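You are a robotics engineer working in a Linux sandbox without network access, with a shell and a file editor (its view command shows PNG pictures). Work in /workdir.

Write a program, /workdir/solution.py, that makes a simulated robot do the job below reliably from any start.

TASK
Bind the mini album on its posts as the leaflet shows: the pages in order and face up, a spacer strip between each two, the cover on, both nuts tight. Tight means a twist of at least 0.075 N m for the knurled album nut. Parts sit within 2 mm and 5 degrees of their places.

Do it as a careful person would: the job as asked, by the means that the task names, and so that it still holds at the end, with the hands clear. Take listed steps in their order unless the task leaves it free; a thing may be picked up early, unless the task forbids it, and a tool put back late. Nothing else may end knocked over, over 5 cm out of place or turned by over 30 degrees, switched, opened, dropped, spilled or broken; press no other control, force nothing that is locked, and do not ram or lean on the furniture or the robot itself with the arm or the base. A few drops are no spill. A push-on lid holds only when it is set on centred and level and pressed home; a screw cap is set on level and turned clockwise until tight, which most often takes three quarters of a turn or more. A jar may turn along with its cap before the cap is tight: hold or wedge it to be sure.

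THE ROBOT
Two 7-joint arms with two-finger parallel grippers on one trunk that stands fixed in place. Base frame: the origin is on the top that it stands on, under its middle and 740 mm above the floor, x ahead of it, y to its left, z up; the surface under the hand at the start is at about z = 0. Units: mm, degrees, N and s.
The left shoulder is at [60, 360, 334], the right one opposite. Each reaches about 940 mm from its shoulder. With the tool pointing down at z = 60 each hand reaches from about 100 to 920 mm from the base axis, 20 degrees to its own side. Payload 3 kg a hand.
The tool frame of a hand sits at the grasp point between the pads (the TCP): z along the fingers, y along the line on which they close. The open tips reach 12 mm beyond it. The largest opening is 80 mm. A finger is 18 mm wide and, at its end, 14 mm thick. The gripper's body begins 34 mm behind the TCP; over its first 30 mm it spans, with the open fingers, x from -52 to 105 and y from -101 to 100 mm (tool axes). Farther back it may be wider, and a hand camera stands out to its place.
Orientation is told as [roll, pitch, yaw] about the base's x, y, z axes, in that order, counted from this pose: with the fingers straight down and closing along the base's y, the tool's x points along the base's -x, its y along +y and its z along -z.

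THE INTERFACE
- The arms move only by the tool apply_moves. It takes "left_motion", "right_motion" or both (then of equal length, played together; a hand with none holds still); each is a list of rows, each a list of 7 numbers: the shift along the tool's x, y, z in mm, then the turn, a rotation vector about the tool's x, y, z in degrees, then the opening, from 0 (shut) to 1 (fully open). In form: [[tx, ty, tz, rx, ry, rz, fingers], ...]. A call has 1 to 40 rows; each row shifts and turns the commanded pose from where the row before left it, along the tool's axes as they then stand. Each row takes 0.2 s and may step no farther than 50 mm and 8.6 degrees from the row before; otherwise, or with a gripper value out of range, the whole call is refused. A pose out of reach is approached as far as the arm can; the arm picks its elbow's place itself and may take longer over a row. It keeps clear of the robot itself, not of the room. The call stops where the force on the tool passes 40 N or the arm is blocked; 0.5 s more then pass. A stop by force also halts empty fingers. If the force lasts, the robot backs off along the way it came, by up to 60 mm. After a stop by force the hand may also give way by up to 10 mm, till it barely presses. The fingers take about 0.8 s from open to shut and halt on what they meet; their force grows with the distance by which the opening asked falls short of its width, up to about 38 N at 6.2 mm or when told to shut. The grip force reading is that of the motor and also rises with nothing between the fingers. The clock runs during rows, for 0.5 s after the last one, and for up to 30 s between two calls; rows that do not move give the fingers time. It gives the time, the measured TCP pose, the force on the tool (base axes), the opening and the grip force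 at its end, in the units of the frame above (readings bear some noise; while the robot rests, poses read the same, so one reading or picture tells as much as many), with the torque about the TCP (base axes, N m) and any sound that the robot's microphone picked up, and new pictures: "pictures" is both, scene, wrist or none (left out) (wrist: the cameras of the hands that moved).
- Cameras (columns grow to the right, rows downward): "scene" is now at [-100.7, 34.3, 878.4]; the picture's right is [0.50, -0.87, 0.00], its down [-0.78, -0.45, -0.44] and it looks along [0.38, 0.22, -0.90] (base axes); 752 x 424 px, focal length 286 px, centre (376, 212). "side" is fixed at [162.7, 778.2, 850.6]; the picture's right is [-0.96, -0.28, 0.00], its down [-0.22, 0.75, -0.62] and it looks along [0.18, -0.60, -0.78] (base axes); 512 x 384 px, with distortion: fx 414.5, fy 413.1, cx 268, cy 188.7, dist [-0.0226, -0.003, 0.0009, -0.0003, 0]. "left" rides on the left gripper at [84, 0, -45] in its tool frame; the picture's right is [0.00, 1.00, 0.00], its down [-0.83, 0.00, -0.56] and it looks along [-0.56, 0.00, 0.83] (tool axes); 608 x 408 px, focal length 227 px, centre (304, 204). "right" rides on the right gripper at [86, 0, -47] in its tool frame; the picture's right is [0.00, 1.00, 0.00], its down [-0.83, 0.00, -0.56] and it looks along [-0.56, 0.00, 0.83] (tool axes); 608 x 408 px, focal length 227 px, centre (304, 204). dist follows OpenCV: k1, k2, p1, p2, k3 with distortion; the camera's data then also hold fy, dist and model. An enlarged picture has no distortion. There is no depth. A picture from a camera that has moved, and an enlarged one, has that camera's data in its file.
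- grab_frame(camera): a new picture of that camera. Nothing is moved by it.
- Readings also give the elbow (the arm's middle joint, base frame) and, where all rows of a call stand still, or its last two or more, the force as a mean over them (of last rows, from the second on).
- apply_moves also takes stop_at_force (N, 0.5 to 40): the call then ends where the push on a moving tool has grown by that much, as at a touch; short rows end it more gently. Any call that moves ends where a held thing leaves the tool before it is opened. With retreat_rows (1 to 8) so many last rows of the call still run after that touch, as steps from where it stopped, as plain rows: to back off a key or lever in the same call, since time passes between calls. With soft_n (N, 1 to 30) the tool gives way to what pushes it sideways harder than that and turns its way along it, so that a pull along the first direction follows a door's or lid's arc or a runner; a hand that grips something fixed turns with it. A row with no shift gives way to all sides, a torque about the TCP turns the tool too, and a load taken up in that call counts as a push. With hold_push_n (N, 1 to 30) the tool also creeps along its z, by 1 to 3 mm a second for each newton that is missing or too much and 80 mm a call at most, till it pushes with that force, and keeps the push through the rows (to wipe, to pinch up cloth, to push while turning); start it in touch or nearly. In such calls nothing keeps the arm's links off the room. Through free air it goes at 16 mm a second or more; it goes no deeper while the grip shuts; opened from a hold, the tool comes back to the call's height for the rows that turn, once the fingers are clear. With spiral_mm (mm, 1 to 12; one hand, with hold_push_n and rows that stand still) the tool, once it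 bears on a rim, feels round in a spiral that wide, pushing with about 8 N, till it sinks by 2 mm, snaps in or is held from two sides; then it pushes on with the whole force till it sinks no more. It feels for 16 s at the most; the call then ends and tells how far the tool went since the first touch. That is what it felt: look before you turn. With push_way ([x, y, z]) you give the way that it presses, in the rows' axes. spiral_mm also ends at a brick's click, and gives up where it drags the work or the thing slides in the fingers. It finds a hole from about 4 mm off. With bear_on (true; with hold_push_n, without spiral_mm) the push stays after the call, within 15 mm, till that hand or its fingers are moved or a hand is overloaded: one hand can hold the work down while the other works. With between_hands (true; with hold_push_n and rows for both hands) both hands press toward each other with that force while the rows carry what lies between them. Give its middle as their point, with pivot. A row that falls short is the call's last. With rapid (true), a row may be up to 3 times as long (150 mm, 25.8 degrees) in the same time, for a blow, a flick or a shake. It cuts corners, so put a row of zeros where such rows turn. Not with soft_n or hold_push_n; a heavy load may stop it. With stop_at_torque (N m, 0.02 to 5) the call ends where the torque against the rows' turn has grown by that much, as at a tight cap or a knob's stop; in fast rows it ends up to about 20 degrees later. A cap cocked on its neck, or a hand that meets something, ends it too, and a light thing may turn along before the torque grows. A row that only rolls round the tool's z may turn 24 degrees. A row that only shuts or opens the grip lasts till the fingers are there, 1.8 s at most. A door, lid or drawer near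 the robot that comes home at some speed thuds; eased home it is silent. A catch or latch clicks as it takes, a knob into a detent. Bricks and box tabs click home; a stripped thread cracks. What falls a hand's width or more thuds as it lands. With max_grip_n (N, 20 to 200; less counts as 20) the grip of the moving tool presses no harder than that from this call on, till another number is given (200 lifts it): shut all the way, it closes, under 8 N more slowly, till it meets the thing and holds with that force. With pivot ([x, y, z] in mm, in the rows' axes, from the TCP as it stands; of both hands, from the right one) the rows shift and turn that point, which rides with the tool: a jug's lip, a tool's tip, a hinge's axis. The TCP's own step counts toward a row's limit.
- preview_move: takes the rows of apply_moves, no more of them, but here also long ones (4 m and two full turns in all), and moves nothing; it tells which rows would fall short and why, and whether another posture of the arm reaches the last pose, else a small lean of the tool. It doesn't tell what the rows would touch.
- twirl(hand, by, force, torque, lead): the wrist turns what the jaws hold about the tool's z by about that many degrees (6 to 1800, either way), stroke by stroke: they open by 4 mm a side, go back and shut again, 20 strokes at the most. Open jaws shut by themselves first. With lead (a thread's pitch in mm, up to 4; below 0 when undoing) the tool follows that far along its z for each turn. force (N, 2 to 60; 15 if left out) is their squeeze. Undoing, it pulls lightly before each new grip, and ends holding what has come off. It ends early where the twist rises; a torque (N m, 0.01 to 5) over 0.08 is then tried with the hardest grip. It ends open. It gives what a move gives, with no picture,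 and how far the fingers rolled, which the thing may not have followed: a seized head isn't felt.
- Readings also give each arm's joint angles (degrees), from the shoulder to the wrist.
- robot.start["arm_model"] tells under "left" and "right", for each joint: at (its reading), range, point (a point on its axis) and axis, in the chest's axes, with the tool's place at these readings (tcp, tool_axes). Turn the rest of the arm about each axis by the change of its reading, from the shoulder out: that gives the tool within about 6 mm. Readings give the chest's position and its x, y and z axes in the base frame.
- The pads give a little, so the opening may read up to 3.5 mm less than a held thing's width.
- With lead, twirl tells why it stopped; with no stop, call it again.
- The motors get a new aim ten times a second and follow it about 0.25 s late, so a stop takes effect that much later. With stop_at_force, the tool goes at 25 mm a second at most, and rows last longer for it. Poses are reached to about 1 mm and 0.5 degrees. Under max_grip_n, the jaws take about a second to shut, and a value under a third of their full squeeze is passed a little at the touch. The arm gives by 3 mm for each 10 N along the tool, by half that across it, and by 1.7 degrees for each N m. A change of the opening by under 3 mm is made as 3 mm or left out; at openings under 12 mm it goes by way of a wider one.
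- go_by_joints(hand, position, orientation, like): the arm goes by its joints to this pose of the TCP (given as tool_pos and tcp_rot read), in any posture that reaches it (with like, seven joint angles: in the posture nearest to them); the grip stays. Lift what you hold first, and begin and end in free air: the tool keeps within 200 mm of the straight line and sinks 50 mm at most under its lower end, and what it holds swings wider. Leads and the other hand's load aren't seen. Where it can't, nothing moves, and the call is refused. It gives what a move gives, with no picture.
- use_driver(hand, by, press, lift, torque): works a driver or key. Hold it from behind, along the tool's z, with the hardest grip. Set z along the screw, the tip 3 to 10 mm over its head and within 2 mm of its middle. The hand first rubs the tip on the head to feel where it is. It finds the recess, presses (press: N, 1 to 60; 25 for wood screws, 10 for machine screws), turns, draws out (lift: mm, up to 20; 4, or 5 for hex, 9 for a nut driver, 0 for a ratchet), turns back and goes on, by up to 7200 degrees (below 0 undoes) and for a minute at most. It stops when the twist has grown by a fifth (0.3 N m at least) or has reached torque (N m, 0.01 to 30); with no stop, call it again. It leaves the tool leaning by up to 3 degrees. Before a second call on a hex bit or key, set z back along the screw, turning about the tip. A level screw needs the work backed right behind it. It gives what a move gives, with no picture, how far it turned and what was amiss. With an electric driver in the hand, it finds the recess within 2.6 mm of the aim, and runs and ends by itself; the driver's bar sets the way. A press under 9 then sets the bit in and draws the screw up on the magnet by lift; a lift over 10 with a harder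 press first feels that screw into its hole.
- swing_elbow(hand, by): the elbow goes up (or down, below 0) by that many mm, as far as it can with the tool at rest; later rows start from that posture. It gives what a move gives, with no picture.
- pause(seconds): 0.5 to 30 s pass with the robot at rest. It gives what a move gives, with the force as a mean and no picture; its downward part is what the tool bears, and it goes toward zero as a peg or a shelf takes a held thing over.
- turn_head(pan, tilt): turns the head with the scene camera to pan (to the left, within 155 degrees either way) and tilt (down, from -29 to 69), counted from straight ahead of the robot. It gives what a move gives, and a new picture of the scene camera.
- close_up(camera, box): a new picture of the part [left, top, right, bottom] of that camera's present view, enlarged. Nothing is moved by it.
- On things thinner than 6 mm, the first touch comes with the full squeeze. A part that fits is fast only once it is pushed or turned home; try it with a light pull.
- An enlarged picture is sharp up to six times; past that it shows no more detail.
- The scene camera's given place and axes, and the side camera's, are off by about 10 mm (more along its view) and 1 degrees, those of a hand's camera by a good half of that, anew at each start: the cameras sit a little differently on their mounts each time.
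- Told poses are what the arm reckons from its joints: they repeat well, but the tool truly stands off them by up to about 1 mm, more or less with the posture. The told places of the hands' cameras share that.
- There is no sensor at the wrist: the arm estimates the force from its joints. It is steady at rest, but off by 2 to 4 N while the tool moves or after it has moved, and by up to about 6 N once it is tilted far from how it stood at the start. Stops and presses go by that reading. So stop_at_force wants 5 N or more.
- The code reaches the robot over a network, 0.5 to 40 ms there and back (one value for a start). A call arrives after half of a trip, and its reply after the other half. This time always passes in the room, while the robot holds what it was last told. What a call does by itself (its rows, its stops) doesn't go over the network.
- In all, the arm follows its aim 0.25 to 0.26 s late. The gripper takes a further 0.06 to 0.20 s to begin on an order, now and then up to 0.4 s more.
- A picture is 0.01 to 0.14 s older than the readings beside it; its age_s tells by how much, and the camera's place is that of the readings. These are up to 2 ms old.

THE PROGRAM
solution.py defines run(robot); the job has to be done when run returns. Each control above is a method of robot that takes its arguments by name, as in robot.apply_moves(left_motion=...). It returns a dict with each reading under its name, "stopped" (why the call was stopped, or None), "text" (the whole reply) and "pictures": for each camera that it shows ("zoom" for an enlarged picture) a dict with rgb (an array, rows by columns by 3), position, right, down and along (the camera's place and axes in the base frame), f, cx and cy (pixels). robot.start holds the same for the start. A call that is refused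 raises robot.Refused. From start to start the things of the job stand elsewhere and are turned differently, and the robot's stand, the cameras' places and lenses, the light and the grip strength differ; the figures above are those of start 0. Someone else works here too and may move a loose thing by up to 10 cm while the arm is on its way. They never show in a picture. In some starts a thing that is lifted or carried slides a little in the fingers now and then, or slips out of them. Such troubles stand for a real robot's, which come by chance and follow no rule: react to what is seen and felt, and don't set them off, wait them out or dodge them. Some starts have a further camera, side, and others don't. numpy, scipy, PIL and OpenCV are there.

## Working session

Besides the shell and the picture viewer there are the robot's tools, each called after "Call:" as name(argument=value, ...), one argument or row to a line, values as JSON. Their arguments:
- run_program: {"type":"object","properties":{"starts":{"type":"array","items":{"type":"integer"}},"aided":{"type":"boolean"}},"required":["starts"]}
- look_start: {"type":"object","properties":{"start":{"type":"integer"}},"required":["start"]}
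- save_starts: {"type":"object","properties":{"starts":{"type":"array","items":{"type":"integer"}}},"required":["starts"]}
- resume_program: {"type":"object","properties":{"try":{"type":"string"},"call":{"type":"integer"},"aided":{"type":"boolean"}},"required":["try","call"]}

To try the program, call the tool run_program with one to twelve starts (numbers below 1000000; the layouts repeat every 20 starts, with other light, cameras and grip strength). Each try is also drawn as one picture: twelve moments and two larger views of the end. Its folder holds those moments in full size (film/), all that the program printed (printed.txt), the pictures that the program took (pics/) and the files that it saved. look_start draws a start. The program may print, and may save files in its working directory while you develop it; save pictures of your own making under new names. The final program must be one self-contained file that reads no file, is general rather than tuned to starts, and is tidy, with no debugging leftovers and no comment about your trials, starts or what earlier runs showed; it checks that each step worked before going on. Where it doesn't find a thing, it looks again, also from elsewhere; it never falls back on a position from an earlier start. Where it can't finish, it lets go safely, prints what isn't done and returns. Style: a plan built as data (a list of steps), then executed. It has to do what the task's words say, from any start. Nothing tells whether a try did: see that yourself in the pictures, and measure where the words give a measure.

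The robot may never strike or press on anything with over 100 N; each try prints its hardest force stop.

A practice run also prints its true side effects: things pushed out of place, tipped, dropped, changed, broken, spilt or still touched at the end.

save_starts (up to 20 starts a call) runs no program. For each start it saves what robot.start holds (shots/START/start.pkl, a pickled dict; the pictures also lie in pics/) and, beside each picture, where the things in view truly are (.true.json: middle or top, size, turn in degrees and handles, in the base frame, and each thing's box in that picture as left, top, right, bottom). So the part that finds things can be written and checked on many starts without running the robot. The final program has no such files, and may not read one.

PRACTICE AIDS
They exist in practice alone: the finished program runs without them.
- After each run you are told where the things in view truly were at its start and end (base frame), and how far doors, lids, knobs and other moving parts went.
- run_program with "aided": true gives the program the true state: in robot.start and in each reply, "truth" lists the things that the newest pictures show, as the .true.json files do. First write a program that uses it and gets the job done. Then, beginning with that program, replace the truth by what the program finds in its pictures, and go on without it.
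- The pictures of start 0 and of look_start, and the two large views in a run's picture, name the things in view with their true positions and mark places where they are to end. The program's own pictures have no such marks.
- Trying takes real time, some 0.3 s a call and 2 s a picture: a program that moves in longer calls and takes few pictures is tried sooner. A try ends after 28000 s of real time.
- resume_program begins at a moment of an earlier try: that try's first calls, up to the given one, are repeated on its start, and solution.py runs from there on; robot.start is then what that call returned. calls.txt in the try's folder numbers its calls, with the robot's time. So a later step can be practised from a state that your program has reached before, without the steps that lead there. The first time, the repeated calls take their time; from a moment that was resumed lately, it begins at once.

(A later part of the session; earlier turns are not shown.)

```bash
cd /workdir && sed -n 1,470p src/p3_job.py
```

```text
# --------------------------------------------------------------------------------- job

Load = namedtuple("Load", "name pose")
Pick = namedtuple("Pick", "key arm grip rest")
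LOOK_RISE, PULL = 62.0, 28.0
NUT_GRIP, NUT_FOOT = 4.0, (0, 0, -NUT_HEIGHT)
# Degrees and N m. Weaker fingers slip before the first twist is reached; the last is still tight.
TWIRLS = [(360, 0.15), (720, 0.15), (720, 0.15), (720, 0.15), (360, 0.15),
          (360, 0.125), (360, 0.125), (360, 0.105), (720, 0.105), (360, 0.105)]
CALIBRATION_VIEWS = [
    ((0, 0, 70), (0, 0, 90)), ((0, 35, 60), (0, 30, 90)), ((-55, 10, 60), (0, 0, 90)),
    ((50, 10, 60), (0, 0, 90)), ((0, -15, 80), (0, -20, 90)), ((0, -30, 150), (0, 0, 90)),
    ((0, 0, 70), (0, 0, 175)), ((5, 0, 70), (0, 0, 0)), ((0, 0, 70), (0, 0, -90)),
]


def extent(name):
    """The corners of the box around a part, in its own frame."""
    plate = KINDS[name].plate
    if plate is None:
        return corners((-NUT_RADIUS, NUT_RADIUS), (-NUT_RADIUS, NUT_RADIUS), (-NUT_HEIGHT, 0))
    return corners((-plate.half_width, plate.half_width), (-HALF_LENGTH, HALF_LENGTH), (-plate.thickness, 0))


def size_of(name):
    return np.ptp(extent(name), axis=0)


def as_gripped(name, pose):
    """The pose that the hand goes by. A spacer that lies rolled on one edge is taken with upright fingers."""
    if tilt(pose) < 2.5:
        return levelled(pose)
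    if name != "spacer":
        return pose
    return raised(pose @ frame(rpy=(0, np.degrees(np.arcsin(pose[2, 0])), 0)), -SPACER.half_width * abs(pose[2, 0]))


def between_pads(name, pose):
    """A part's pose in the tool's axes, centred and squared as the shutting pads leave it."""
    across = pose[:3, 0] if name != "nut" else np.cross(pose[:3, 2], np.cross((0, 1, 0), pose[:3, 2]))
    turn = np.eye(4)
    turn[:3, :3] = Rotation.from_rotvec(np.cross(across, (0, np.sign(across[1]), 0))).as_matrix()
    pose = turn @ pose
    return frame((0, -pose[1, 3], 0)) @ pose


def body_meets(hand, points):
    """Whether the gripper's body comes down on any of the points."""
    local = within(hand, points[..., None, :])
    low, high = (extreme(HAND.reshape(2, -1, 3), 1) + (0, 0, 1) for extreme in (np.min, np.max))
    return np.any(np.all(local < high, -1) & np.all(local[..., :2] > low[:, :2], -1))


def fingers_meet(hand, opening, points):
    """How far short of that pose the fingers come down on one of the points."""
    local = within(hand, points)
    return np.max(TIP - local[:, 2], where=in_finger(local, opening, 1) & (np.abs(local[:, 0]) < 11), initial=0)


def sight_blocked(hand, spot, points):
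    """Whether the hand camera's line of sight to a spot passes under any of the points."""
    gaps = points[:, None] - np.linspace(spot, placed(hand, CAMERA), 20)
    return np.any((np.linalg.norm(gaps[..., :2], axis=-1) < 5) & (gaps[..., 2] > 0))


class Job:
    def __init__(self, robot):
        self.robot = robot
        self.left, self.right = Arm(robot, "left"), Arm(robot, "right")
        self.overview = None
        self.board = None
        self.album = None
        self.order = None
        self.stack = []
        self.nuts_on = []
        self.known = {name: [] for name in KINDS}
        self.rests = {}
        self.bad_grips = set()

    # ---- getting about

    @property
    def floor(self):
        return self.board.height if self.board else 0.0

    def album_top(self):
        """Points all over the top of the album: on the stack, its trinket, and the posts or their nuts."""
        if self.album is None:
            return np.zeros((0, 3))
        stack = grid(np.linspace(-1, 1, 10) * PAGE.half_width - PAGE.hole_x,
                     np.linspace(-1, 1, 20) * HALF_LENGTH, self.stack_height).reshape(-1, 3)
        stack[:, 2] += TRINKET_HEIGHT * np.all(np.abs(stack[:, :2] - (TRINKET_X, 0)) < TRINKET_RADIUS, 1)
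        caps = [circle((0, side * HOLE_Y, self.stack_height + NUT_HEIGHT + 2), NUT_RADIUS, 12) if side in self.nuts_on
                else circle((0, side * HOLE_Y, POST_HEIGHT - 2), POST_RADIUS, 4) for side in (-1, 1)]
        return placed(self.album, np.vstack([stack, np.vstack(caps)[:, :3]]))

    def clear(self, arm, way, load=None, over_album=True):
        """Whether the hand keeps off the leaflet, the board and the album, and a load from over the album."""
        if self.board is None:
            return True
        album = self.album_top()
        for start, end in zip(way, way[1:]):
            step = step_between(start, end)
            for share in np.linspace(0, 1, 7)[1:]:
                pose = nudged(start, np.r_[0, 0, 0, step[3:] * share])
                pose[:3, 3] += share * (end[:3, 3] - start[:3, 3])
                hand = placed(pose, HAND)
                leaflet = self.board.high[0] + 12 + 0.55 * hand[:, 2]
                if np.any(hand[:, 0] > leaflet) or hand[:, 2].min() < self.floor + 16 or body_meets(pose, album):
                    return False
                if load and not over_album and self.over_album(load.name, pose @ load.pose):
                    return False
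        return True

    def over_album(self, name, pose, margin=8):
        low, high = extent(name)[[0, -1]]
        local = within(self.album, placed(pose, grid(np.linspace(low[0], high[0], 4), np.linspace(low[1], high[1], 6))))
        return np.any((np.abs(local[..., 0] + PAGE.hole_x) < PAGE.half_width + margin)
                      & (np.abs(local[..., 1]) < HALF_LENGTH + margin))

    def route(self, arm, goal, before=(), after=(), load=None):
        """A way to the goal that the arm can go: up, across and down. None if there is none."""
        start = before[-1] if before else arm.pose
        height = self.floor + (66 if load else 80)
        up, over = at_least(start, height), at_least(goal, height)
        if not self.clear(arm, [over, goal, *after]):
            return None
        lane = self.board.middle[0] + 65 if self.board else 400
        ys = up[1, 3], over[1, 3]
        hubs = [[], [np.clip(360 * arm.outward, min(ys), max(ys))], ys]
        turn = wrapped(heading(over) - heading(up))
        turns = [turn] + [turn - np.copysign(360, turn)] * int(abs(turn) > 25)
        ways = [[up, *sweep([up, *(frame((lane, y, max(up[2, 3], over[2, 3]))) for y in hub), over], by), goal]
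                for by in turns for hub in hubs]
        ways = [way for way in ways if self.clear(arm, way)]
        if load:
            ways.sort(key=lambda way: not self.clear(arm, way, load, over_album=False))
        for way in ways:
            fine, possible = arm.preview([*before, *way, *after])
            if fine or not possible:
                return way if fine else None
        return None

    def travel(self, arm, goal):
        """Goes to the goal with an empty hand, if it can. Tells whether it got there."""
        self.make_room(arm)
        way = self.route(arm, goal)
        return way is not None and not arm.follow(way)

    def make_room(self, arm):
        """Parks the other arm, and sees to it that this one starts from a good posture."""
        self.park(self.right if arm is self.left else self.left)
        if arm is self.left and arm.twisted:
            self.park(arm)
        elif arm is self.right and (arm.twisted or arm.parked):
            self.get_ready(arm)

    def get_ready(self, arm):
        """Brings the hand to where the upper arm stands upright, and untwists the arm there."""
        ready = tool_frame((410, -110 * arm.outward, 280), (0, 0, -45 * arm.outward))
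        if not arm.parked:
            arm.follow(self.route(arm, ready) or [at_least(arm.pose, self.floor + 170)])
            if arm.twisted:
                arm.raise_elbow()
        if arm.parked or arm.twisted:
            arm.go_by_joints(ready)

    def park(self, arm):
        if arm.parked:
            return
        if arm.twisted or arm.pose[2, 3] < 330:
            self.get_ready(arm)
        goal = tool_frame((330, 620 * arm.outward, 300), (0, 0, 45 * arm.outward))
        if not arm.go_by_joints(goal):
            way = self.route(arm, goal)
            if way is None or arm.follow(way):
                raise Unfinished(f"the {arm.side} arm finds no way out of the work area")
        arm.parked = True

    # ---- preparing

    def withdraw_hands(self):
        for arm in (self.left, self.right):
            high = at_least(arm.pose, 350)
            arm.follow([frame((-30, 0, 0)) @ high, frame((min(0, 420 - high[0, 3]), 0, 0)) @ high])
        self.park(self.left)

    def survey(self):
        for y in (120, -50, 280):
            if self.travel(self.right, tool_frame((380, y, 300), (0, 25, 0))):
                self.overview = self.right.look()
                board = Board(self.overview)
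                if board.found:
                    self.board = board
                    self.remember(self.overview, KINDS)
                    debug(f"  board {board.low} {board.high}")  #D
                    if any(self.known[name] for name in PAGE_COLOURS):
                        return
        raise Unfinished("the craft board with the parts was not found")

    def read_leaflet(self):
        x, y = self.board.middle
        for back, aside, height, pitch in ((30, 0, 280, -45), (0, -70, 270, -45), (50, 60, 250, -50), (0, 0, 330, -38)):
            if self.travel(self.right, tool_frame((x + back, min(y + aside, 230), height), (0, pitch, 0))):
                self.order = leaflet_order(self.right.look(), self.board)
                if self.order:
                    print("The leaflet's order:", ", ".join(self.order))
                    return
        raise Unfinished("the leaflet could not be read")

    def calibrate(self, side):
        """Finds how a hand camera sits, by looking at one page from several sides."""
        arm = getattr(self, side)
        handy = np.array([370, 330 if arm is self.left else -20])
        pages = sorted((name for name in PAGE_COLOURS if self.known[name]),
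                       key=lambda name: np.linalg.norm(self.known[name][0][:2, 3] - handy))
        self.make_room(arm)
        for name in (pages[:1] + pages)[:4]:
            views, poses = [], []
            page = self.where(name)
            spot = frame(page[:3, 3])
            for offset, rpy in CALIBRATION_VIEWS:
                if self.travel(arm, spot @ tool_frame(offset, rpy)):
                    view = arm.look(placed(page, extent(name)), margin=12)
                    pose = self.sight(view, name, page, (spot[2, 3] - self.floor,))
                    if pose is not None:
                        views.append(view)
                        poses.append(pose)
            self.known[name] = poses[-1:]
            if len(views) >= 4:
                mount, miss, doubt = solve_mount(views, poses)
                if miss < 1.2 and doubt < 1:
                    arm.mount = mount
                    if arm is self.right:
                        self.overview.mount = mount
                        self.board = Board(self.overview)
                        self.remember(self.overview, KINDS)
                    return
        raise Unfinished(f"the {side} hand's camera could not be calibrated")

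    def find_album(self):
        """The back has the cover's paper; its posts tell it from the cover."""
        for _ in range(2):
            for back in sorted(self.known["cover"], key=lambda pose: hole_contrast(self.overview, COVER, pose)):
                back = turned_toward(levelled(back), np.eye(4))
                views = self.album_views(back @ frame((COVER.hole_x, 0, 0)))
                if len(views) < 2:
                    continue
                starts = [raised(back, rise) for rise in (0, -5, 5, -10, -15)]
                back = levelled(best_fit(views, [plate_outline(COVER, holes=False)], starts,
                                         (8, 8, 8, 0.5, 0.5, 4), (6, 4, 2, 1, 0.6)).pose)
                starts = [back @ frame(rpy=(0, 0, yaw)) @ frame((COVER.hole_x, y, 0))
                          for y in (0, -4, 4, -8, 8) for yaw in (0, 180)]
                posts = best_fit(views, [posts_outline(0)], starts, (3, 4, 0.01, 0.01, 0.01, 3), (3, 2, 1, 0.6), 0.8)
                debug(f"  back {show(back)} posts {show(posts.pose)} s {posts.support:.2f}")  #D
                debug_draw("album", views, [(posts_outline(0), posts.pose), (plate_outline(COVER, False), back)])  #D
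                if posts.support > 0.6:
                    self.album = posts.pose
                    self.board.height = back[2, 3] - BACK_THICKNESS
                    self.forget("cover", back)
                    self.note_rests()
                    return
            self.known["cover"] = []
            self.where("cover")
        raise Unfinished("the album back with its posts was not found")

    def note_rests(self):
        """Where the parts lie at first, others can be laid down later."""
        risers = [frame((*pose[:2, 3], self.floor + RISER_HEIGHT), (0, 0, heading(turned_toward(pose, self.album))))
                  for name in PAGE_COLOURS + ["cover"] for pose in self.known[name]]
        self.rests = {name: risers for name in KINDS}
        self.rests["nut"] = [frame((*pose[:2, 3], self.floor)) for pose in self.known["nut"] + risers]

    # ---- keeping track of the loose parts

    def sightings(self, view, name, expected=None, heights=(10,)):
        """The poses of the loose parts of that kind in a picture, the surest first."""
        found = []
        for height in heights:
            top = TopView(view, self.floor + height, self.board, expected)
            found += top.sightings(name, 8 if name in ("spacer", "nut") else 4)
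        poses, bound = [], [self.nut_at(side, self.stack_height) for side in self.nuts_on if name == "nut"]
        for sighting in sorted(found, key=lambda sighting: -sighting.support):
            if not any(same_thing(view, sighting.pose, pose) for pose in bound + poses):
                poses.append(sighting.pose)
        return poses if name in ("spacer", "nut", "cover") else poses[:1]

    def remember(self, view, names, heights=(10,)):
        for name in names:
            found = self.sightings(view, name, heights=heights)
            if found:
                self.known[name] = found
            debug(f"  seen {name}: " + " | ".join(show(pose) for pose in found))  #D

    def sight(self, view, name, expected, heights):
        """The pose of the part of that kind that a picture shows nearest to where it is expected."""
        found = self.sightings(view, name, expected, heights)
        return min(found, key=lambda pose: np.linalg.norm(pose[:3, 3] - expected[:3, 3]), default=None)

    def forget(self, name, pose):
        self.known[name] = [other for other in self.known[name] if not near(other, pose, 25)]

    def where(self, name):
        """Where a loose part of that kind was last seen. Looks for one if none is known."""
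        x, y = self.board.middle
        lookouts = [(self.right, 30, -50, 300), (self.left, 50, 270, 300), (self.right, 30, -260, 300),
                    (self.right, 60, -50, 190), (self.right, 60, -250, 190), (self.left, 70, 130, 190),
                    (self.left, 70, 300, 190), (self.right, -40, -130, 230), (self.left, 0, 400, 260)]
        for arm, ahead, aside, height in lookouts:
            if self.known[name]:
                break
            if self.travel(arm, tool_frame((x + ahead, y + aside, height), (0, 25, 0))):
                self.remember(arm.look(), [name], heights=(10, 35))
        if not self.known[name]:
            raise Unfinished(f"no loose {name} was found")
        return self.known[name][0]

    # ---- picking up and putting down

    def grips(self, name, pose, direct, view):
        """Named poses of the hand in the part's frame, the most convenient first."""
        if direct and tilt(pose) > 12:
            return []
        (width, _, thickness), pose = size_of(name), as_gripped(name, pose)
        album = self.album_top()
        if name == "nut":
            options = [(abs(yaw - 90) / 90, yaw, tool_frame((0, 0, NUT_GRIP), (0, 0, yaw - heading(pose))))
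                       for yaw in (90, 135, 45, 0, 180, -45, -90, -135)]
            options = [(cost, label, grip) for cost, label, grip in options
                       if not sight_blocked(raised(pose @ grip, 20), placed(pose, (0, 0, -3)), album)]
        else:
            depth, leans = (1.5, (0,)) if direct else (3.0, (0, 15, 30, -10, 42))
            offsets = (0, -9, 9, -43, 43) if name == "spacer" else (0, -15, 15, -28, 28)
            if not direct:
                offsets += (-25, 25, -54, 54) if name == "spacer" and self.over_album(name, pose) else (-50, 50)
            options = [(abs(offset) / 30 + abs(lean) / 12 + abs(wrapped(heading(pose) + yaw - 45)) / 400,
                        (lean, offset, yaw), tool_frame((0, offset, TIP - thickness - depth), (0, lean, yaw)))
                       for lean, offset, yaw in product(leans, offsets, (90, -90))]
        options = [(cost + short, label, grip) for cost, label, grip in options
                   if (short := fingers_meet(pose @ grip, width + 14, album)) < 6]
        if view is not None:
            grey = board_grey(view, self.board)
            beside = np.linspace(width / 2 + 3, width / 2 + 21, 8)
            prints = grid(np.linspace(-10, 10, 9), np.r_[-beside, beside], TIP - 2)

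            def crowding(grip):
                points = placed(pose @ grip, prints)
                return stands_out(*tones(view.colours(points), grey))[view.shows(points)].sum() / prints[..., 0].size
            options = [(cost + 8 * crowding(grip), label, grip) for cost, label, grip in options]
        return [option[1:] for option in sorted(options, key=lambda option: option[0])]

    def free_rests(self, name):
        taken = [pose for poses in self.known.values() for pose in poses]
        room = 50 if name == "nut" else 60
        return [rest for rest in self.rests[name] if not any(near(rest, pose, room) for pose in taken)]

    def choose(self, name, pose, target, verdicts, view):
        """An arm and a grip with which the part gets to its target, or else to a free rest.

        What is found out about each grip is kept in verdicts.
        """
        rests = sorted(self.free_rests(name), key=lambda rest: np.linalg.norm(rest[:2, 3] - (350, 0)))[:2]
        for arm, direct in ((self.right, True), (self.left, False), (self.right, False)):
            for label, grip in self.grips(name, pose, direct, view):
                key, load = (arm.side, direct, label), Load(name, np.linalg.inv(grip))
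                if key not in verdicts:
                    yaws = (0, 180, -20, 160) if name == "spacer" else (0, -25, 25, 180)
                    goals = target(load) if direct else [rest @ frame((0, 0, size_of(name)[2]), (0, 0, yaw)) @ grip
                                                         for rest in rests for yaw in yaws]
                    goal = self.reachable_goal(arm, as_gripped(name, pose) @ grip, load, goals)
                    verdicts[key] = None if goal is None else Pick(key, arm, grip, None if direct else goal @ load.pose)
                if verdicts[key]:
                    debug(f"  choice {key} {arm.reply[arm.side + '_joint angles']}")  #D
                    return verdicts[key]
        return None

    def reachable_goal(self, arm, hand, load, goals):
        """The first of the goals to which the arm can carry what it grips at that pose."""
        above, goals = raised(hand, LOOK_RISE), [goal for goal in goals if arm.might_reach(goal)]
        if not (goals and arm.might_reach(hand) and arm.might_reach(above)):
            return None
        self.make_room(arm)
        way = self.route(arm, above, after=[hand])
        return next((goal for goal in goals if way and self.route(arm, goal, before=[*way, hand], load=load)), None)

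    def fetch(self, name, target):
        """Ends with the part in the right hand, held so that it can go to its target."""
        for _ in range(4):
            pick = self.pick_up(name, target)
            if pick.rest is None:
                return
            self.put_down(pick.arm, pick.rest)
        raise Mishap("no good grip was found")

    def approach(self, name, target):
        """Brings a hand over the part. Gives the grip chosen, the part's pose and the picture of it."""
        pose, verdicts = self.where(name), dict.fromkeys(self.bad_grips)
        pick = self.choose(name, pose, target, verdicts, None)
        for number in range(6):
            if pick is None:
                self.forget(name, pose)
                self.bad_grips.clear()
                if self.over_album(name, pose, margin=55):
                    self.pull_away(name, pose)
                raise Mishap(f"no grip fits the {name} where it lies")
            arm, before, hand = pick.arm, pick, as_gripped(name, pose) @ pick.grip
            arm.opening = FULL_OPENING
            if not self.travel(arm, raised(hand, LOOK_RISE)):
                self.bad_grips.add(pick.key)
                raise Mishap("the way to it was blocked")
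            seen, view = self.look_at(arm, name, pose)
            stayed, pose = near(seen, pose, 20, 15), seen
            if not stayed:
                verdicts = {}
            elif not arm.preview([raised(as_gripped(name, pose) @ pick.grip, rise) for rise in (45, 20, 0)])[0]:
                debug(f"  no way down {arm.reply[arm.side + '_joint angles']}")  #D
                verdicts[pick.key] = None
            elif number:
                return pick, pose, view
            pick = self.choose(name, pose, target, verdicts, view)
            if pick is before and near(arm.pose, raised(hand, LOOK_RISE), 10):
                return pick, pose, view
        raise Mishap(f"no hand got over the {name}")

    def pull_away(self, name, pose):
        """Draws a part a little away from the album, with the shut fingertips pressed on it."""
        x, y, _ = within(self.album, pose[:3, 3])
        at_end = abs(y) - HALF_LENGTH > max(0, abs(x + PAGE.hole_x) - PAGE.half_width)
        bearing = heading(self.album) + (np.copysign(90, y) if at_end else 90 - np.copysign(90, x))
        away = frame(rpy=(0, 0, bearing))[:3, 0]
        for arm, turn in product((self.right, self.left), (180, 0, 90, -90)):
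            hand = tool_frame(pose[:3, 3] + 3 * away + (0, 0, TIP), (0, 0, bearing + turn))
            way = [raised(hand, 45), hand, frame(PULL * away) @ hand]
            if (turn % 180 and fingers_meet(hand, 0, self.album_top()) > 5) or not arm.might_reach(hand):
                continue
            self.make_room(arm)
            arm.opening = 0
            if not (self.route(arm, way[0], after=way[1:]) and self.travel(arm, way[0])):
                continue
            for _ in range(3):
                if arm.lower(arm.pose[2, 3] - TIP - self.floor + 2, 6) < hand[2, 3] - TIP - self.floor + 12:
                    break
                arm.follow([raised(arm.pose, 3), frame(4 * away) @ raised(arm.pose, 3)])
            debug(f"  pull {name} from {show(pose)} hand {show(arm.pose)} {arm.side}")  #D
            arm.follow([frame(PULL * away) @ arm.pose], 2, hold_push_n=5)
            debug(f"  pulled hand {show(arm.pose)} F {arm.reply[arm.side + '_force']}")  #D
            return self.look_for_fallen(arm, name, frame(PULL * away) @ pose)

    def look_at(self, arm, name, pose):
        """Finds the part again from close by. Gives its pose and the picture."""
        view = arm.look(placed(pose, extent(name)), margin=12)
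        seen = self.sight(view, name, pose, (pose[2, 3] - self.floor,))
        if seen is None:
            view = arm.look()
            seen = self.sight(view, name, pose, (10, 30))
        self.forget(name, pose)
        if seen is None:
            raise Mishap(f"the {name} is not where it was")
        seen = turned_toward(seen, pose) if name == "spacer" else seen
        debug(f"  look {name} {show(seen)}" + truth_of(name, seen))  #D
        self.forget(name, seen)
        self.known[name].insert(0, seen)
        return seen, view

    def pick_up(self, name, target):
        pick, pose, view = self.approach(name, target)
        arm, (width, _, thickness) = pick.arm, size_of(name)
        arm.opening = width + 14
```

```bash
cd /workdir && sed -n 471,931p src/p3_job.py
```

```text
        arm.follow([raised(as_gripped(name, pose) @ pick.grip, rise) for rise in (45, 20)], 25)
        close = arm.look(placed(pose, extent(name)))
        if name == "nut":
            above_board = pose[2, 3] - thickness - self.floor
            start = along_ray(view, pose, -above_board) if abs(above_board) < 4 else pose
            pose, share = fit([close], nut_outline, start, (3, 3, 3, 0.5, 0.5, 0.01), (2, 1, 0.6, 0.4))
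        else:
            pose, _ = best_fit([view, close], outlines_of(name), [pose], (3, 3, 4, 3, 3, 3), (3, 2, 1, 0.6))
            share = max(support([close], outline, pose) for outline in outlines_of(name))
        debug(f"  close {name} {show(pose)} s {share:.2f}" + truth_of(name, pose))  #D
        debug_draw("pick_" + name, [view, close], [(outlines_of(name)[0], pose)])  #D
        if share < 0.5:
            arm.rise(LOOK_RISE - 20)
            raise Mishap(f"the {name} has moved")
        pose = as_gripped(name, pose)
        hand = pose @ pick.grip
        arm.settle(raised(hand, 13), 0.5 if name == "nut" else 1.0, 1.0)
        flat = name != "nut" and pose[2, 3] - thickness < self.floor + 2.5
        arm.descend(raised(hand, -1.5 * flat))
        overlap = -within(pose, placed(arm.pose, (0, 0, TIP)))[2]
        if overlap > (5 if name == "nut" else 1.5):
            arm.jaws(0)
        debug(f"  grip overlap {overlap:.1f} width {arm.width} hand {show(arm.pose)}")  #D
        if abs(arm.width - width + 1) > 3.5:
            arm.jaws(width + 14)
            arm.rise(LOOK_RISE)
            self.bad_grips.add(pick.key)
            raise Mishap(f"the fingers did not get hold of the {name}")
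        self.forget(name, pose)
        self.bad_grips.clear()
        arm.load = Load(name, between_pads(name, np.linalg.inv(arm.pose) @ pose))
        self.carry(arm, [raised(arm.pose, 25)], 10)
        return pick

    def carry(self, arm, way, pace=25):
        stopped = arm.follow(way, pace)
        self.check_load(arm)
        if stopped:
            raise Mishap("the move ended early: " + stopped)

    def carry_to(self, arm, goal, via=(), pace=25):
        """Carries the load to the goal, by way of the given poses if the arm can."""
        for first, *after in ([*via, goal], [goal]):
            way = self.route(arm, first, after=after, load=arm.load)
            if way:
                return self.carry(arm, way + after, pace)
        raise Mishap("there is no way with this grip")

    def check_load(self, arm):
        if "left the tool" in (arm.reply["stopped"] or "") or arm.width < size_of(arm.load.name)[0] - 6:
            self.lost(arm)

    def lost(self, arm):
        name, last = arm.load.name, arm.pose @ arm.load.pose
        debug(f"  LOST {name} at {show(last)} t {arm.reply['time']}")  #D
        arm.load = None
        arm.jaws(FULL_OPENING)
        self.look_for_fallen(arm, name, last)
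        raise Slip(f"the {name} slipped out of the fingers")

    def look_for_fallen(self, arm, name, last):
        """Looks for a part below the place where the hand last had it."""
        arm.follow([at_least(arm.pose, self.floor + 90)], 25)
        arm.opening = FULL_OPENING
        for back, rpy in product((0, 50), ((0, 25, 0), (0, 10, 0), (0, 10, 90), (0, 25, -90))):
            spot = tool_frame((*last[:2, 3], self.floor + 170), rpy) @ frame((-40 + back, 0, 0))
            if self.travel(arm, spot):
                view = arm.look()
                pose = self.sight(view, name, last, (6, 20, 40))
                debug_draw("lost_" + name, [view], [] if pose is None else [(outlines_of(name)[0], pose)])  #D
                debug("  fell to " + ("?" if pose is None else show(pose)) + truth_of(name, last))  #D
                if pose is not None:
                    self.forget(name, pose)
                    self.known[name].insert(0, pose)
                return

    def measure_load(self, arm, enough=0.7):
        """Finds how the part sits in the fingers."""
        name, expected = arm.load.name, arm.pose @ arm.load.pose
        points = placed(expected, extent(name))
        views = [arm.look(points)]
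        if name == "nut":
            views[0].finger_margin = -0.5
        else:
            far = points[np.argsort(within(arm.pose, points)[:, 0])[:4]]
            views.append(arm.look(np.vstack([far, far + 0.35 * (expected[:3, 3] - far.mean(0))])))
        slides = sorted(product((0, -7, 7, -15, 15), (0, -2.5, 2.5), (0, -6, 6, -14, 14)),
                        key=lambda slide: np.abs(slide) @ (1, 2, 1))
        starts = [arm.pose @ frame((x, 0, TIP - 3 + z), (0, pitch, 0)) @ frame((0, 0, 3 - TIP)) @ arm.load.pose
                  for x, z, pitch in slides]
        slack = (5, 5, 3, 8, 8, 5)
        rough = best_fit(views, outlines_of(name), starts, slack, (4, 2, 1, 0.6, 0.4))
        pose, share = max(rough, best_fit(views, outlines_of(name), [rough.pose], slack, (2.5, 1.5, 1, 0.6, 0.4)),
                          key=lambda result: result.support)
        debug(f"  held {name} s {share:.2f} change {step_between(expected, pose).round(2)} at {show(pose)}" + truth_of(name, pose))  #D
        debug_draw("held_" + name, views, [(outlines_of(name)[0], pose)])  #D
        if share < enough:
            arm.follow([arm.pose])
            self.check_load(arm)
            raise Mishap(f"the {name} can't be made out in the fingers")
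        arm.load = Load(name, np.linalg.inv(arm.pose) @ pose)
        return pose

    def put_down(self, arm, place):
        """Lays the load down at that pose, or lower, unless something else lies there."""
        name = arm.load.name
        self.carry_to(arm, raised(place @ np.linalg.inv(arm.load.pose), 25))
        try:
            self.measure_load(arm)
        except Mishap:
            if arm.load is None:
                raise
        goal = raised(place @ np.linalg.inv(arm.load.pose), 12)
        if not (arm.preview([goal, raised(goal, -12)])[0] and self.clear(arm, [arm.pose, goal, raised(goal, -12)])):
            goal = raised(arm.pose, -10)
        self.carry(arm, [goal], 10)
        lowest = placed(arm.pose @ arm.load.pose, extent(name))[:, 2].min()
        arm.lower(lowest - self.floor + 2, 6)
        pose = arm.pose @ arm.load.pose
        if placed(pose, extent(name))[:, 2].min() > self.floor + RISER_HEIGHT + 2.5:
            self.carry(arm, [raised(arm.pose, 20)], 10)
            raise Mishap("the place to lay it down is taken")
        self.let_go(arm)
        self.known[name].insert(0, levelled(pose))

    def let_go(self, arm):
        name, arm.load = arm.load.name, None
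        arm.rise(0.6)
        arm.jaws(size_of(name)[0] + 10)
        arm.follow([raised(arm.pose, 15), at_least(raised(arm.pose, 15), self.floor + 80)], 15)
        arm.opening = FULL_OPENING

    def set_aside(self, arm):
        """Frees a hand that still holds something."""
        if arm.load is None:
            return
        name = arm.load.name
        arm.follow([at_least(arm.pose, self.floor + 76)], 10)
        for rest in sorted(self.free_rests(name), key=lambda rest: np.linalg.norm(rest[:3, 3] - arm.pose[:3, 3])):
            place = turned_toward(rest, arm.pose @ arm.load.pose) @ frame((0, 0, size_of(name)[2]))
            with suppress(Mishap):
                self.put_down(arm, place)
            if arm.load is None:
                return
        arm.lower(arm.pose[2, 3] - self.floor - TIP, 6)
        self.let_go(arm)

    def persist(self, attempt, times=14):
        for _ in range(times):
            try:
                return attempt()
            except Mishap as mishap:
                print("  Trying again:", mishap)
                for arm in (self.left, self.right):
                    self.set_aside(arm)
        raise Unfinished("it went wrong too often")

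    # ---- threading the parts

    @property
    def stack_height(self):
        return sum(size_of(name)[2] for name in self.stack)

    def seat(self, name):
        plate = KINDS[name].plate
        return self.album @ frame((-plate.hole_x, 0, self.stack_height + plate.thickness))

    def album_views(self, album):
        """Two pictures along the posts, from either side of their line."""
        arm, views = self.right, []
        arm.opening = FULL_OPENING
        album = turned_toward(album, np.eye(4))
        points = placed(album, np.vstack([corners((-46, 9), (-HALF_LENGTH, HALF_LENGTH), (self.stack_height,)),
                                          corners((0,), (-HOLE_Y, HOLE_Y), (POST_HEIGHT,))]))
        for x in (-30, 32):
            for y in (0, -20, -40):
                if self.travel(arm, album @ tool_frame((x, y, POST_HEIGHT + 38), (0, 0, 90))):
                    views.append(arm.look(points, margin=8))
                    break
        return views

    def measure_posts(self, views, height):
        posts = fit(views, posts_outline(height), self.album, (0.7, 0.7, 0.01, 0.01, 0.01, 0.7), (2, 1.2, 0.7, 0.5))
        debug(f"  posts {show(posts.pose)} s {posts.support:.2f}" + truth_of("back", posts.pose))  #D
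        if posts.support > 0.45:
            self.album = posts.pose

    def bind(self, name):
        self.persist(lambda: self.try_to_bind(name))
        self.stack.append(name)

    def bind_page(self, number):
        self.bind(self.order[number])

    def try_to_bind(self, name):
        def seated_hand(load):
            seat = self.seat(name)
            seats = [seat, seat @ frame(rpy=(0, 0, 180))] if name == "spacer" else [seat]
            hands = [seat @ np.linalg.inv(load.pose) for seat in seats]
            return [raised(hand, 2) for hand in hands if abs(wrapped(heading(hand) - 90)) < 90]

        self.fetch(name, seated_hand)
        try:
            self.thread(name)
        except Slip:
            if self.top_part(name) is None:
                raise
            self.known[name] = [pose for pose in self.known[name] if not near(pose, self.seat(name), 40)]
        self.check_seated(name)

    def thread(self, name):
        arm, thickness = self.right, size_of(name)[2]
        seat = self.seat(name)
        if name == "spacer" and abs(wrapped(heading(seat @ np.linalg.inv(arm.load.pose)) - 90)) > 90:
            seat = seat @ frame(rpy=(0, 0, 180))
        travel = POST_HEIGHT - self.stack_height
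        holes = corners([KINDS[name].plate.hole_x], (-HOLE_Y, HOLE_Y), [-thickness])

        def hand_at(gap):
            return raised(seat, travel + gap) @ np.linalg.inv(arm.load.pose)

        aside = np.clip(within(self.album, (arm.pose @ arm.load.pose)[:3, 3])[1], -115, 115)
        beside_posts = [frame(self.album[:3, :3] @ (-15, y, 0)) @ hand_at(9) for y in (aside, 0)]
        self.carry_to(arm, hand_at(9), via=beside_posts)
        for _ in range(3):
            self.measure_load(arm)
            if tilt(hand_at(0)) > 8 or not arm.preview([hand_at(6), hand_at(3 - travel)])[0]:
                raise Mishap(f"the {name} has shifted too far in the fingers")
            arm.settle(hand_at(7), 0.8, 0.5)
            for gap in (4, 1.5, -2, -5):
                if arm.descend(hand_at(gap)) > 2:
                    break
                debug(f"  gap {gap} off {step_between(hand_at(gap), arm.pose).round(2)}")  #D
            self.check_load(arm)
            pose = self.measure_load(arm, enough=0.55)
            ends = within(self.album, placed(pose, holes))
            debug(f"  engaged {ends.round(1).tolist()} F {arm.reply['right_force']}")  #D
            if ends[:, 2].max() < POST_HEIGHT - 3 and np.hypot(ends[:, 0], np.abs(ends[:, 1]) - HOLE_Y).max() < 2.5:
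                break
            self.carry(arm, [raised(arm.pose, 14)], 6)
        else:
            raise Mishap(f"the {name}'s holes did not find the posts")
        for radius in (0.7, 1.3, None):
            gap = arm.descend(hand_at(-travel - 1.5)) - 1.5
            debug(f"  lowered gap {gap:.1f} F {arm.reply['right_force']}")  #D
            if gap < 2.5 + TRINKET_HEIGHT * (name == "spacer") or radius is None or arm.width < size_of(name)[0] - 6:
                break
            arm.wiggle(radius)
            debug(f"  wiggled {show(arm.pose)} {arm.reply['text'].split('head pan')[-1]!r}")  #D
        self.let_go(arm)

    def top_part(self, name):
        """How far that part hangs above its seat and how it tilts, or None if it isn't on the posts."""
        plate, views = KINDS[name].plate, self.album_views(self.album)
        seat, spine = self.seat(name), frame((plate.hole_x, 0, 0))
        starts = [seat @ spine @ frame((0, 0, rise), (0, -droop, 0)) @ np.linalg.inv(spine)
                  for rise, droop in ((0, 0), (4, 0), (5, 6), (10, 12), (18, 15), (26, 15), (12, 0), (30, 0))]
        outline = plate_outline(plate, holes=False)
        pose, share = best_fit(views, [outline], starts, (1, 1, 3, 3, 3, 1), (3, 2, 1, 0.6), 0.8)
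        x, y, hang = within(seat @ spine, (pose @ spine)[:3, 3])
        debug(f"  top {name} s {share:.2f} off {np.round([x, y, hang], 2)} tilt {tilt(pose):.1f}" + truth_of(name, pose))  #D
        debug_draw("top_" + name, views, [(outline, pose), (posts_outline(self.stack_height + plate.thickness), self.album)])  #D
        if share < 0.55 or np.hypot(x, y) > 3.5 or not -2 < hang < POST_HEIGHT - self.stack_height - 2:
            return None
        grey = board_grey(self.overview, self.board)
        if (share < 0.8 or hang < -1) and not any(has_colour(view, grey, name, pose) for view in views):
            return None
        self.measure_posts(views, self.stack_height + plate.thickness + max(0, hang))
        return hang, tilt(pose)

    def check_seated(self, name):
        """Makes sure that the part lies on the stack, pressing it down if it hangs.

        What little gap is left after that, the nuts will close.
        """
        for leeway in (1.8, 1.8, 3.0, 3.0):
            top = self.top_part(name)
            if top and top[0] < leeway and top[1] < 2 * leeway:
                return
            self.press_spine()
        raise Unfinished(f"the {name} does not lie flat on the stack")

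    def press_spine(self):
        arm = self.right
        arm.opening = 0
        for y in (0, -15):
            if self.travel(arm, turned_toward(self.album @ frame((6, 0, 0)), np.eye(4))
                           @ tool_frame((0, y, POST_HEIGHT + TIP + 3), (0, 0, 90))):
                arm.lower(POST_HEIGHT + 3 - self.stack_height, 9)
                arm.follow([at_least(arm.pose, self.floor + 80)], 15)
                return

    # ---- the nuts

    def nut_at(self, side, height):
        """The pose of a nut on a post, with its underside at that height above the back."""
        return frame(placed(self.album, (0, side * HOLE_Y, height + NUT_HEIGHT)))

    def hand_on_nut(self, side, height, yaw):
        return self.nut_at(side, height) @ tool_frame((0, 0, NUT_GRIP), (0, 0, yaw))

    def screw_on(self, side):
        self.persist(lambda: self.turn_tight(side, self.set_nut_on(side), POST_HEIGHT - 1))
        self.nuts_on.append(side)

    def retighten(self, side):
        """Tightening one nut can ease the other."""
        if QUICK: return  #D
        arm = self.right
        arm.opening = 2 * NUT_RADIUS + 12
        self.make_room(arm)
        yaw = self.twirling_yaw(side)
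        if not self.travel(arm, self.hand_on_nut(side, self.stack_height + 15, yaw)):
            raise Unfinished("the way to the nut was blocked")
        arm.descend(self.hand_on_nut(side, self.stack_height, yaw))
        arm.settle(self.hand_on_nut(side, self.stack_height, yaw), 0.5, 0.5)
        self.turn_tight(side, yaw, self.stack_height)

    def twirling_yaw(self, side):
        """A heading of the hand over a post that leaves the wrist room for its strokes."""
        for yaw in (90, 135, 160):
            strokes = [self.hand_on_nut(side, self.stack_height, yaw + by) for by in (0, -50, 0, 30)]
            above = self.hand_on_nut(side, POST_HEIGHT + 8, yaw)
            if self.route(self.right, above, after=strokes, load=self.right.load):
                return yaw
        return 135

    def set_nut_on(self, side):
        """Sets a nut level on the tip of a post. Gives the hand's heading."""
        arm = self.right
        self.fetch("nut", lambda load: [self.hand_on_nut(side, POST_HEIGHT, yaw) for yaw in (90, 135)])
        yaw = self.twirling_yaw(side)
        self.carry_to(arm, self.hand_on_nut(side, POST_HEIGHT + 8, yaw), pace=10)

        def hand_at(gap):
            nut = self.nut_at(side, POST_HEIGHT + gap)
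            hand = self.hand_on_nut(side, POST_HEIGHT + gap, yaw)
            return frame(placed(nut, NUT_FOOT) - placed(hand @ arm.load.pose, NUT_FOOT)) @ hand

        for gaps in ((7, 4), (1.5,)):
            self.measure_load(arm)
            x, y, z = arm.load.pose[:3, 3]
            if tilt(arm.load.pose) > 3.5 or np.hypot(x, y) > 1.5 or z > NUT_GRIP + 4:
                raise Mishap("the nut has shifted in the fingers")
            for gap in gaps:
                self.carry(arm, [hand_at(gap)], 5)
        arm.settle(hand_at(1.5))
        arm.descend(hand_at(-3.5), 6)
        debug(f"  nut down {show(arm.pose @ arm.load.pose)} post {self.nut_at(side, POST_HEIGHT)[:3, 3].round(1)}")  #D
        self.check_load(arm)
        return yaw

    def twirl(self, by, twist):
        """Turns the nut in the right hand. Tells whether the twist rose, and how far the fingers rolled."""
        arm = self.right
        stopped = arm.note(self.robot.twirl(hand=arm.side, by=by, force=15, torque=twist,
                                            lead=float(np.copysign(THREAD_PITCH, by))))
        arm.opening, arm.load = arm.width, None
        debug(f"  twirl {show(arm.pose)} w {arm.width} {arm.reply['text'].split('head pan')[-1]!r} T {arm.reply['right_ft_torque']}")  #D
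        return "rose" in (stopped or ""), arm.reply["fingers rolled"]

    def nut_height(self, side, expected):
        """How high the nut's underside stands above the back, or None if it isn't on its post."""
        arm = self.right
        for rise in (0, 20):
            if rise:
                arm.rise(rise)
            view = arm.look(placed(self.nut_at(side, expected), extent("nut")))
            view.finger_margin = 1.0
            starts = [self.nut_at(side, expected + off) for off in (0, 2, -2, 4)]
            pose, share = best_fit([view], [nut_outline], starts, (1, 1, 3, 4, 4, 1), (2.5, 1.5, 1, 0.6, 0.4), 0.75)
            x, y, z = within(self.album, placed(pose, NUT_FOOT))
            debug(f"  nut s {share:.2f} {x:.1f} {y:.1f} {z:.1f} tilt {tilt(pose):.1f} expected {expected:.1f} stack {self.stack_height}" + truth_of("nut", pose))  #D
            debug_draw("nut", [view], [(nut_outline, pose)])  #D
            if share > 0.5 and np.hypot(x, y - side * HOLE_Y) < 3:
                return z
        return None

    def turn_tight(self, side, yaw, height):
        """Runs the nut down its post till it bears on the cover and a further twirl can't turn it."""
        arm, jams = self.right, 0
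        for by, twist in TWIRLS:
            rose, rolled = self.twirl(by, twist)
            height = self.nut_height(side, max(self.stack_height, height - THREAD_PITCH * rolled / 360))
            if height is None:
                self.look_for_fallen(arm, "nut", self.nut_at(side, self.stack_height))
                raise Mishap("the nut did not take the thread")
            if QUICK: rose, rolled, height = True, 0, self.stack_height  #D
            stalled, down = rose and rolled < 45, height < self.stack_height + 3
            if stalled and down:
                arm.rise(30)
                return
            arm.settle(self.hand_on_nut(side, height, yaw), 0.5, 0.5)
            jams = jams + 1 if stalled else 0
            if jams == 2:
                break
        if down:
            arm.rise(30)
            raise Unfinished("the nut does not come tight")
        self.take_nut_off()
        raise Mishap("the nut does not run down its post")

    def take_nut_off(self):
        arm = self.right
        for _ in range(6):
            self.twirl(-720, 0.15)
            if arm.width < 2 * NUT_RADIUS + 1:
                arm.opening, arm.load = 0, Load("nut", np.linalg.inv(tool_frame((0, 0, NUT_GRIP), (0, 0, 0))))
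                return self.carry(arm, [raised(arm.pose, 12)], 5)
        arm.rise(30)
        raise Unfinished("the nut is jammed on its post")

    def clear_hands(self):
        for arm in (self.left, self.right):
            self.set_aside(arm)
            self.park(arm)


Step = namedtuple("Step", "what action arguments")


def build_plan():
    plan = [
        Step("draw the hands back", Job.withdraw_hands, ()),
        Step("find the board and the parts", Job.survey, ()),
        Step("read the leaflet", Job.read_leaflet, ()),
        Step("calibrate the right camera", Job.calibrate, ("right",)),
        Step("calibrate the left camera", Job.calibrate, ("left",)),
        Step("find the posts", Job.find_album, ()),
    ]
    for number in range(len(PAGE_COLOURS)):
        if number:
            plan.append(Step(f"put on spacer {number}", Job.bind, ("spacer",)))
        plan.append(Step(f"put on page {number + 1}", Job.bind_page, (number,)))
    return plan + [
        Step("put on the cover", Job.bind, ("cover",)),
        Step("screw the first nut tight", Job.screw_on, (-1,)),
        Step("screw the second nut tight", Job.screw_on, (1,)),
        Step("make sure the first nut is still tight", Job.retighten, (-1,)),
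        Step("clear the hands", Job.clear_hands, ()),
    ]


def run(robot):
    if debug_start(robot): return  #D
    job, plan = Job(robot), build_plan()
    for number, step in enumerate(plan):
        if debug_checkpoint(job, number): continue  #D
        print(f"Step {number + 1}: {step.what}")
        debug(f"  t {job.right.reply['time']:.0f} {job.left.reply['time']:.0f}")  #D
        try:
            step.action(job, *step.arguments)
        except (Unfinished, Mishap, robot.Refused) as trouble:
            print("Stopped:", trouble)
            print("Not done:", "; ".join(step.what for step in plan[number:]))
            try:
                job.clear_hands()
            except (Unfinished, Mishap, robot.Refused) as trouble:
                print("The hands could not be cleared:", trouble)
            return
    print("The album is bound.")
```

```bash
cd /workdir && cat src/dbg.py; cat dev/ed.py; cat dev/lg; cat dev/t121b.py
```

```text
import sys, pickle, time, builtins
np.set_printoptions(precision=2, suppress=True, linewidth=200)
_D = dict(log=None, truth=[], n=0, views=0, t0=time.time(), pv=None)
def debug_start(robot):
    _D['log'] = open('log.txt', 'w', buffering=1); _D['pv'] = open('pv.txt', 'w', buffering=1)
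    _D['truth'] = robot.start.get('truth') or []
    if robot.start['time'] > 5:
        pics = dict(robot.start.get('pictures') or {})
        for side in ('left', 'right'):
            if side not in pics: pics[side] = robot.grab_frame(camera=side)['pictures'][side]
        robot.start['pictures'] = pics
    if robot.start['time'] > 5 and not RESUME:
        experiment(robot); return True
def debug(s):
    if _D['log']: _D['log'].write(s + '\n')
    elif _D.get('echo'): builtins.print(s)
def print(*a):
    s = ' '.join(map(str, a)); debug(s + f"   [{time.time() - _D['t0']:.0f}s]")
    if _D['pv']: _D['pv'].write(s + '\n')
    if not s.startswith('Step'): builtins.print(s)
def show(T): return f"[{T[0,3]:.1f} {T[1,3]:.1f} {T[2,3]:.1f}] h{heading(T):.1f} t{tilt(T):.1f}"
def debug_preview(arm, way, text):
    if _D['pv']: _D['pv'].write(f"{arm.side} {len(way)} {show(way[-1])} {text}\n")
def debug_picture(arm, reply):
    if reply.get('truth') is not None: _D['truth'] = reply['truth']
    p = dict(next(iter(reply['pictures'].values())))
    p['rgb'] = cv2.imencode('.webp', np.ascontiguousarray(p['rgb']), [cv2.IMWRITE_WEBP_QUALITY, 100])[1]
    p.update(pose=arm.pose, width=arm.width, mount=arm.mount, side=arm.side, truth=reply.get('truth'), n=_D['views'])
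    with open('views.pkl', 'ab') as f: pickle.dump(p, f)
    debug(f"    view {_D['views']} {arm.side} {show(arm.pose)} f{p['f']:.0f}"); _D['views'] += 1
def truth_of(name, pose):
    c = [t for t in _D['truth'] if name in t['name'] and 'centre' in t]
    if not c: return ''
    t = min(c, key=lambda t: np.linalg.norm(np.array(t['centre']) - pose[:3, 3]))
    return f"  TRUE {t['centre']} y{t['yaw']} t{t['tilt']} z{t.get('foot_top_z')}"
def debug_draw(tag, views, items):
    ims = []
    for view in views:
        im = np.clip(view.rgb, 0, 255).astype(np.uint8)[..., ::-1].copy()
        for outline, pose in items:
            l = np.vstack(visible_edges(view, outline, pose))[:, :3]
            for u in view.project(l): cv2.circle(im, tuple(np.round(u * 16).astype(int)), 10, (0, 255, 0), -1, cv2.LINE_AA, 4)
        ims.append(cv2.resize(im[::-1, ::-1].copy(), (608, 408)))
    if ims: cv2.imwrite(f"d{_D['n']:03d}_{tag}.jpg", np.hstack(ims), [cv2.IMWRITE_JPEG_QUALITY, 88]); debug(f"    drawn d{_D['n']:03d}")
    _D['n'] += 1

RESUME = None
def debug_checkpoint(job, number):
    keys = ('board', 'album', 'order', 'stack', 'nuts_on', 'known', 'rests')
    if RESUME:
        if number < RESUME[1]: return True
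        if number == RESUME[1]:
            d = pickle.loads(__import__('base64').b64decode(RESUME[2]))
            b = Board.__new__(Board); b.__dict__.update(d['board']); d['board'] = b
            for k in keys: setattr(job, k, d[k])
            for a in (job.left, job.right): a.mount, a.parked = d[a.side]
    if job.board is not None:
        d = {k: getattr(job, k) for k in keys}; d['board'] = dict(job.board.__dict__)
        for a in (job.left, job.right): d[a.side] = a.mount, a.parked
        d['time'] = max(job.left.reply['time'], job.right.reply['time'])
        pickle.dump(d, open(f'ck{number + 1:02d}.pkl', 'wb'))
    return False

QUICK = True
def experiment(robot):
    arm = Arm(robot, 'right'); arm.opening = arm.width
    def state(tag):
        r = robot.grab_frame(camera='right')
        debug(f"{tag} " + str([(t['centre'], t['yaw']) for t in r['truth'] if 'nut' in t['name']]))
    state('start'); home = arm.pose
    for torque in (0.15, 0.2, 0.3, 0.4, 0.55, 0.8):
        r = robot.twirl(hand='right', by=90, force=15, torque=torque, lead=0.8); arm.note(r)
        debug(f"twirl {torque} {r['text'].split('head pan')[-1]!r} {show(arm.pose)} T {r['right_ft_torque']}")
        state('  after'); arm.opening = arm.width; arm.settle(home)

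INJECT = True
_carry, _set_nut_on, _fetch = Job.carry, Job.set_nut_on, Job.fetch
def _rng(job):
    if 'rng' not in _D:
        _D['rng'] = np.random.default_rng(int(job.robot.start['pictures']['left']['rgb'][:50].sum())); _D['done'] = set()
    return _D['rng']
def carry(self, arm, way, pace=25):
    rng = _rng(self); key = (len(self.stack), len(self.nuts_on)); name = arm.load.name
    length = sum(np.linalg.norm(b[:3, 3] - a[:3, 3]) for a, b in zip([arm.pose] + way, way))
    if INJECT and key not in _D['done'] and length > 60 and np.abs(within(self.album, way[-1][:3, 3])[:2]).max() < 50:
        _D['done'].add(key)
        if name == 'nut' or rng.random() < (0.25 if len(self.stack) > 2 else 0):
            back = rng.uniform(28, 55) if name == 'nut' else rng.uniform(5, 70) if name == 'spacer' else rng.uniform(22, 45)
            rows = arm.rows(way, pace); left = back
            while np.linalg.norm(rows[-1][:3]) < left and len(rows) > 1: left -= np.linalg.norm(rows.pop()[:3])
            k = max(0, 1 - left / max(1e-6, np.linalg.norm(rows[-1][:3])))
            rows[-1] = [v * k for v in rows[-1][:6]] + [(size_of(name)[0] + 12) / 80]
            for i in range(0, len(rows), 40): arm.note(self.robot.apply_moves(**{arm.side + '_motion': rows[i:i + 40]}))
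            arm.opening = size_of(name)[0] + 12
            print(f'  INJECT drop {name} back {back:.0f} stack {self.stack_height}')
            self.lost(arm)
    return _carry(self, arm, way, pace)
def set_nut_on(self, side):
    rng = _rng(self)
    if INJECT and side == 1 and 'moved' not in _D:
        _D['moved'] = True; old = self.where('nut')
        self.fetch('nut', lambda load: [self.hand_on_nut(side, POST_HEIGHT, yaw) for yaw in (90, 135)])
        spots = [(21, -30), (21, 0), (28, -70), (-18, -76), (30, 40), (-58, 0), (-60, -20), (-5, 88), (-25, 0)]
        x, y = spots[rng.integers(len(spots))]; arm = self.right
        place = frame((*placed(self.album, (x, y, 0))[:2], self.floor + (55 if x == -25 else 32)))
        for yaw in ((0, 180) if abs(y) < 62 else (90, 45, 0)):
            goal = place @ tool_frame((0, 0, NUT_GRIP + 4), (0, 0, yaw))
            way = self.route(arm, raised(goal, 50), load=arm.load)
            if way and not arm.follow([at_least(p, 96) for p in way], 25):
                arm.descend(goal); break
        print(f'  INJECT move nut {x} {y}', show(arm.pose))
        self.let_go(arm); self.known['nut'] = [old]
    return _set_nut_on(self, side)
Job.carry, Job.set_nut_on = carry, set_nut_on
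class F:
    def __init__(s,p): s.p='/workdir/src/'+p+'.py'; s.s=open(s.p).read()
    def rep(s,a,b,all=False):
        n=s.s.count(a); assert n==1 or (all and n>1),(n,a); s.s=s.s.replace(a,b)
    def between(s,a,b,new):
        assert s.s.count(a)==1,(s.s.count(a),a)
        i=s.s.index(a); j=s.s.index(b,i) if b else len(s.s); s.s=s.s[:i]+new+s.s[j:]
    def save(s): open(s.p,'w').write(s.s)
#!/bin/bash
# lg run [from-regex] [n]
grep -v "    view\|    drawn\|^  t \|  gap \|leaflet " runs/$1/log.txt | sed 's/stopped in row \([0-9]*\) ([a-z ]*): the force on the tool changed.*/force row \1/' | cut -c1-200 | awk -v p="${2:-.}" '$0~p{f=1} f' | head -${3:-60}
exec(open('/workdir/dev/off2.py').read())
import re,time
def job_of(run,step):
    j=Job.__new__(Job); ck=pickle.load(open(f'runs/{run}/ck{step:02d}.pkl','rb')); b=Board.__new__(Board); b.__dict__.update(ck['board']); ck['board']=b
    for k in ('board','album','order','stack','nuts_on','known','rests'): setattr(j,k,ck[k])
    return j
def lost_cases(run):
    log=open(f'runs/{run}/log.txt').read().split('\n'); step=0; out=[]
    for i,l in enumerate(log):
        m=re.match(r'Step (\d+)',l)
        if m: step=int(m[1])
        m=re.match(r'  LOST (\w+) at \[(\S+) (\S+) (\S+)\] h(\S+)',l)
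        if m:
            n=int(re.search(r'    view (\d+)','\n'.join(log[i:]))[1])
            out.append((step,m[1],frame([float(m[k]) for k in (2,3,4)],(0,0,float(m[5]))),n))
    return out
if __name__=='__main__':
  for run in sorted(glob.glob('runs/02[01]_*')):
    run=os.path.basename(run); V=views_of(run)
    for step,name,last,n in lost_cases(run):
        j=job_of(run,step); v=V[n]; _D['truth']=v.truth; t=time.time()
        p=j.sight(v,name,last,(6,20,40))
        c=[t for t in v.truth if name in t['name'] and 'centre' in t]
        if p is None: print(run,step,name,'NONE',show(last),truth_of(name,last)); continue
        e=min(np.hypot(*(np.array(t['centre'])-p[:3,3])[:2]) for t in c)
        if e>3.5 or np.hypot(*(p-last)[:2,3])>50: print(run,step,name,show(last)[:20],show(p),truth_of(name,p))
```

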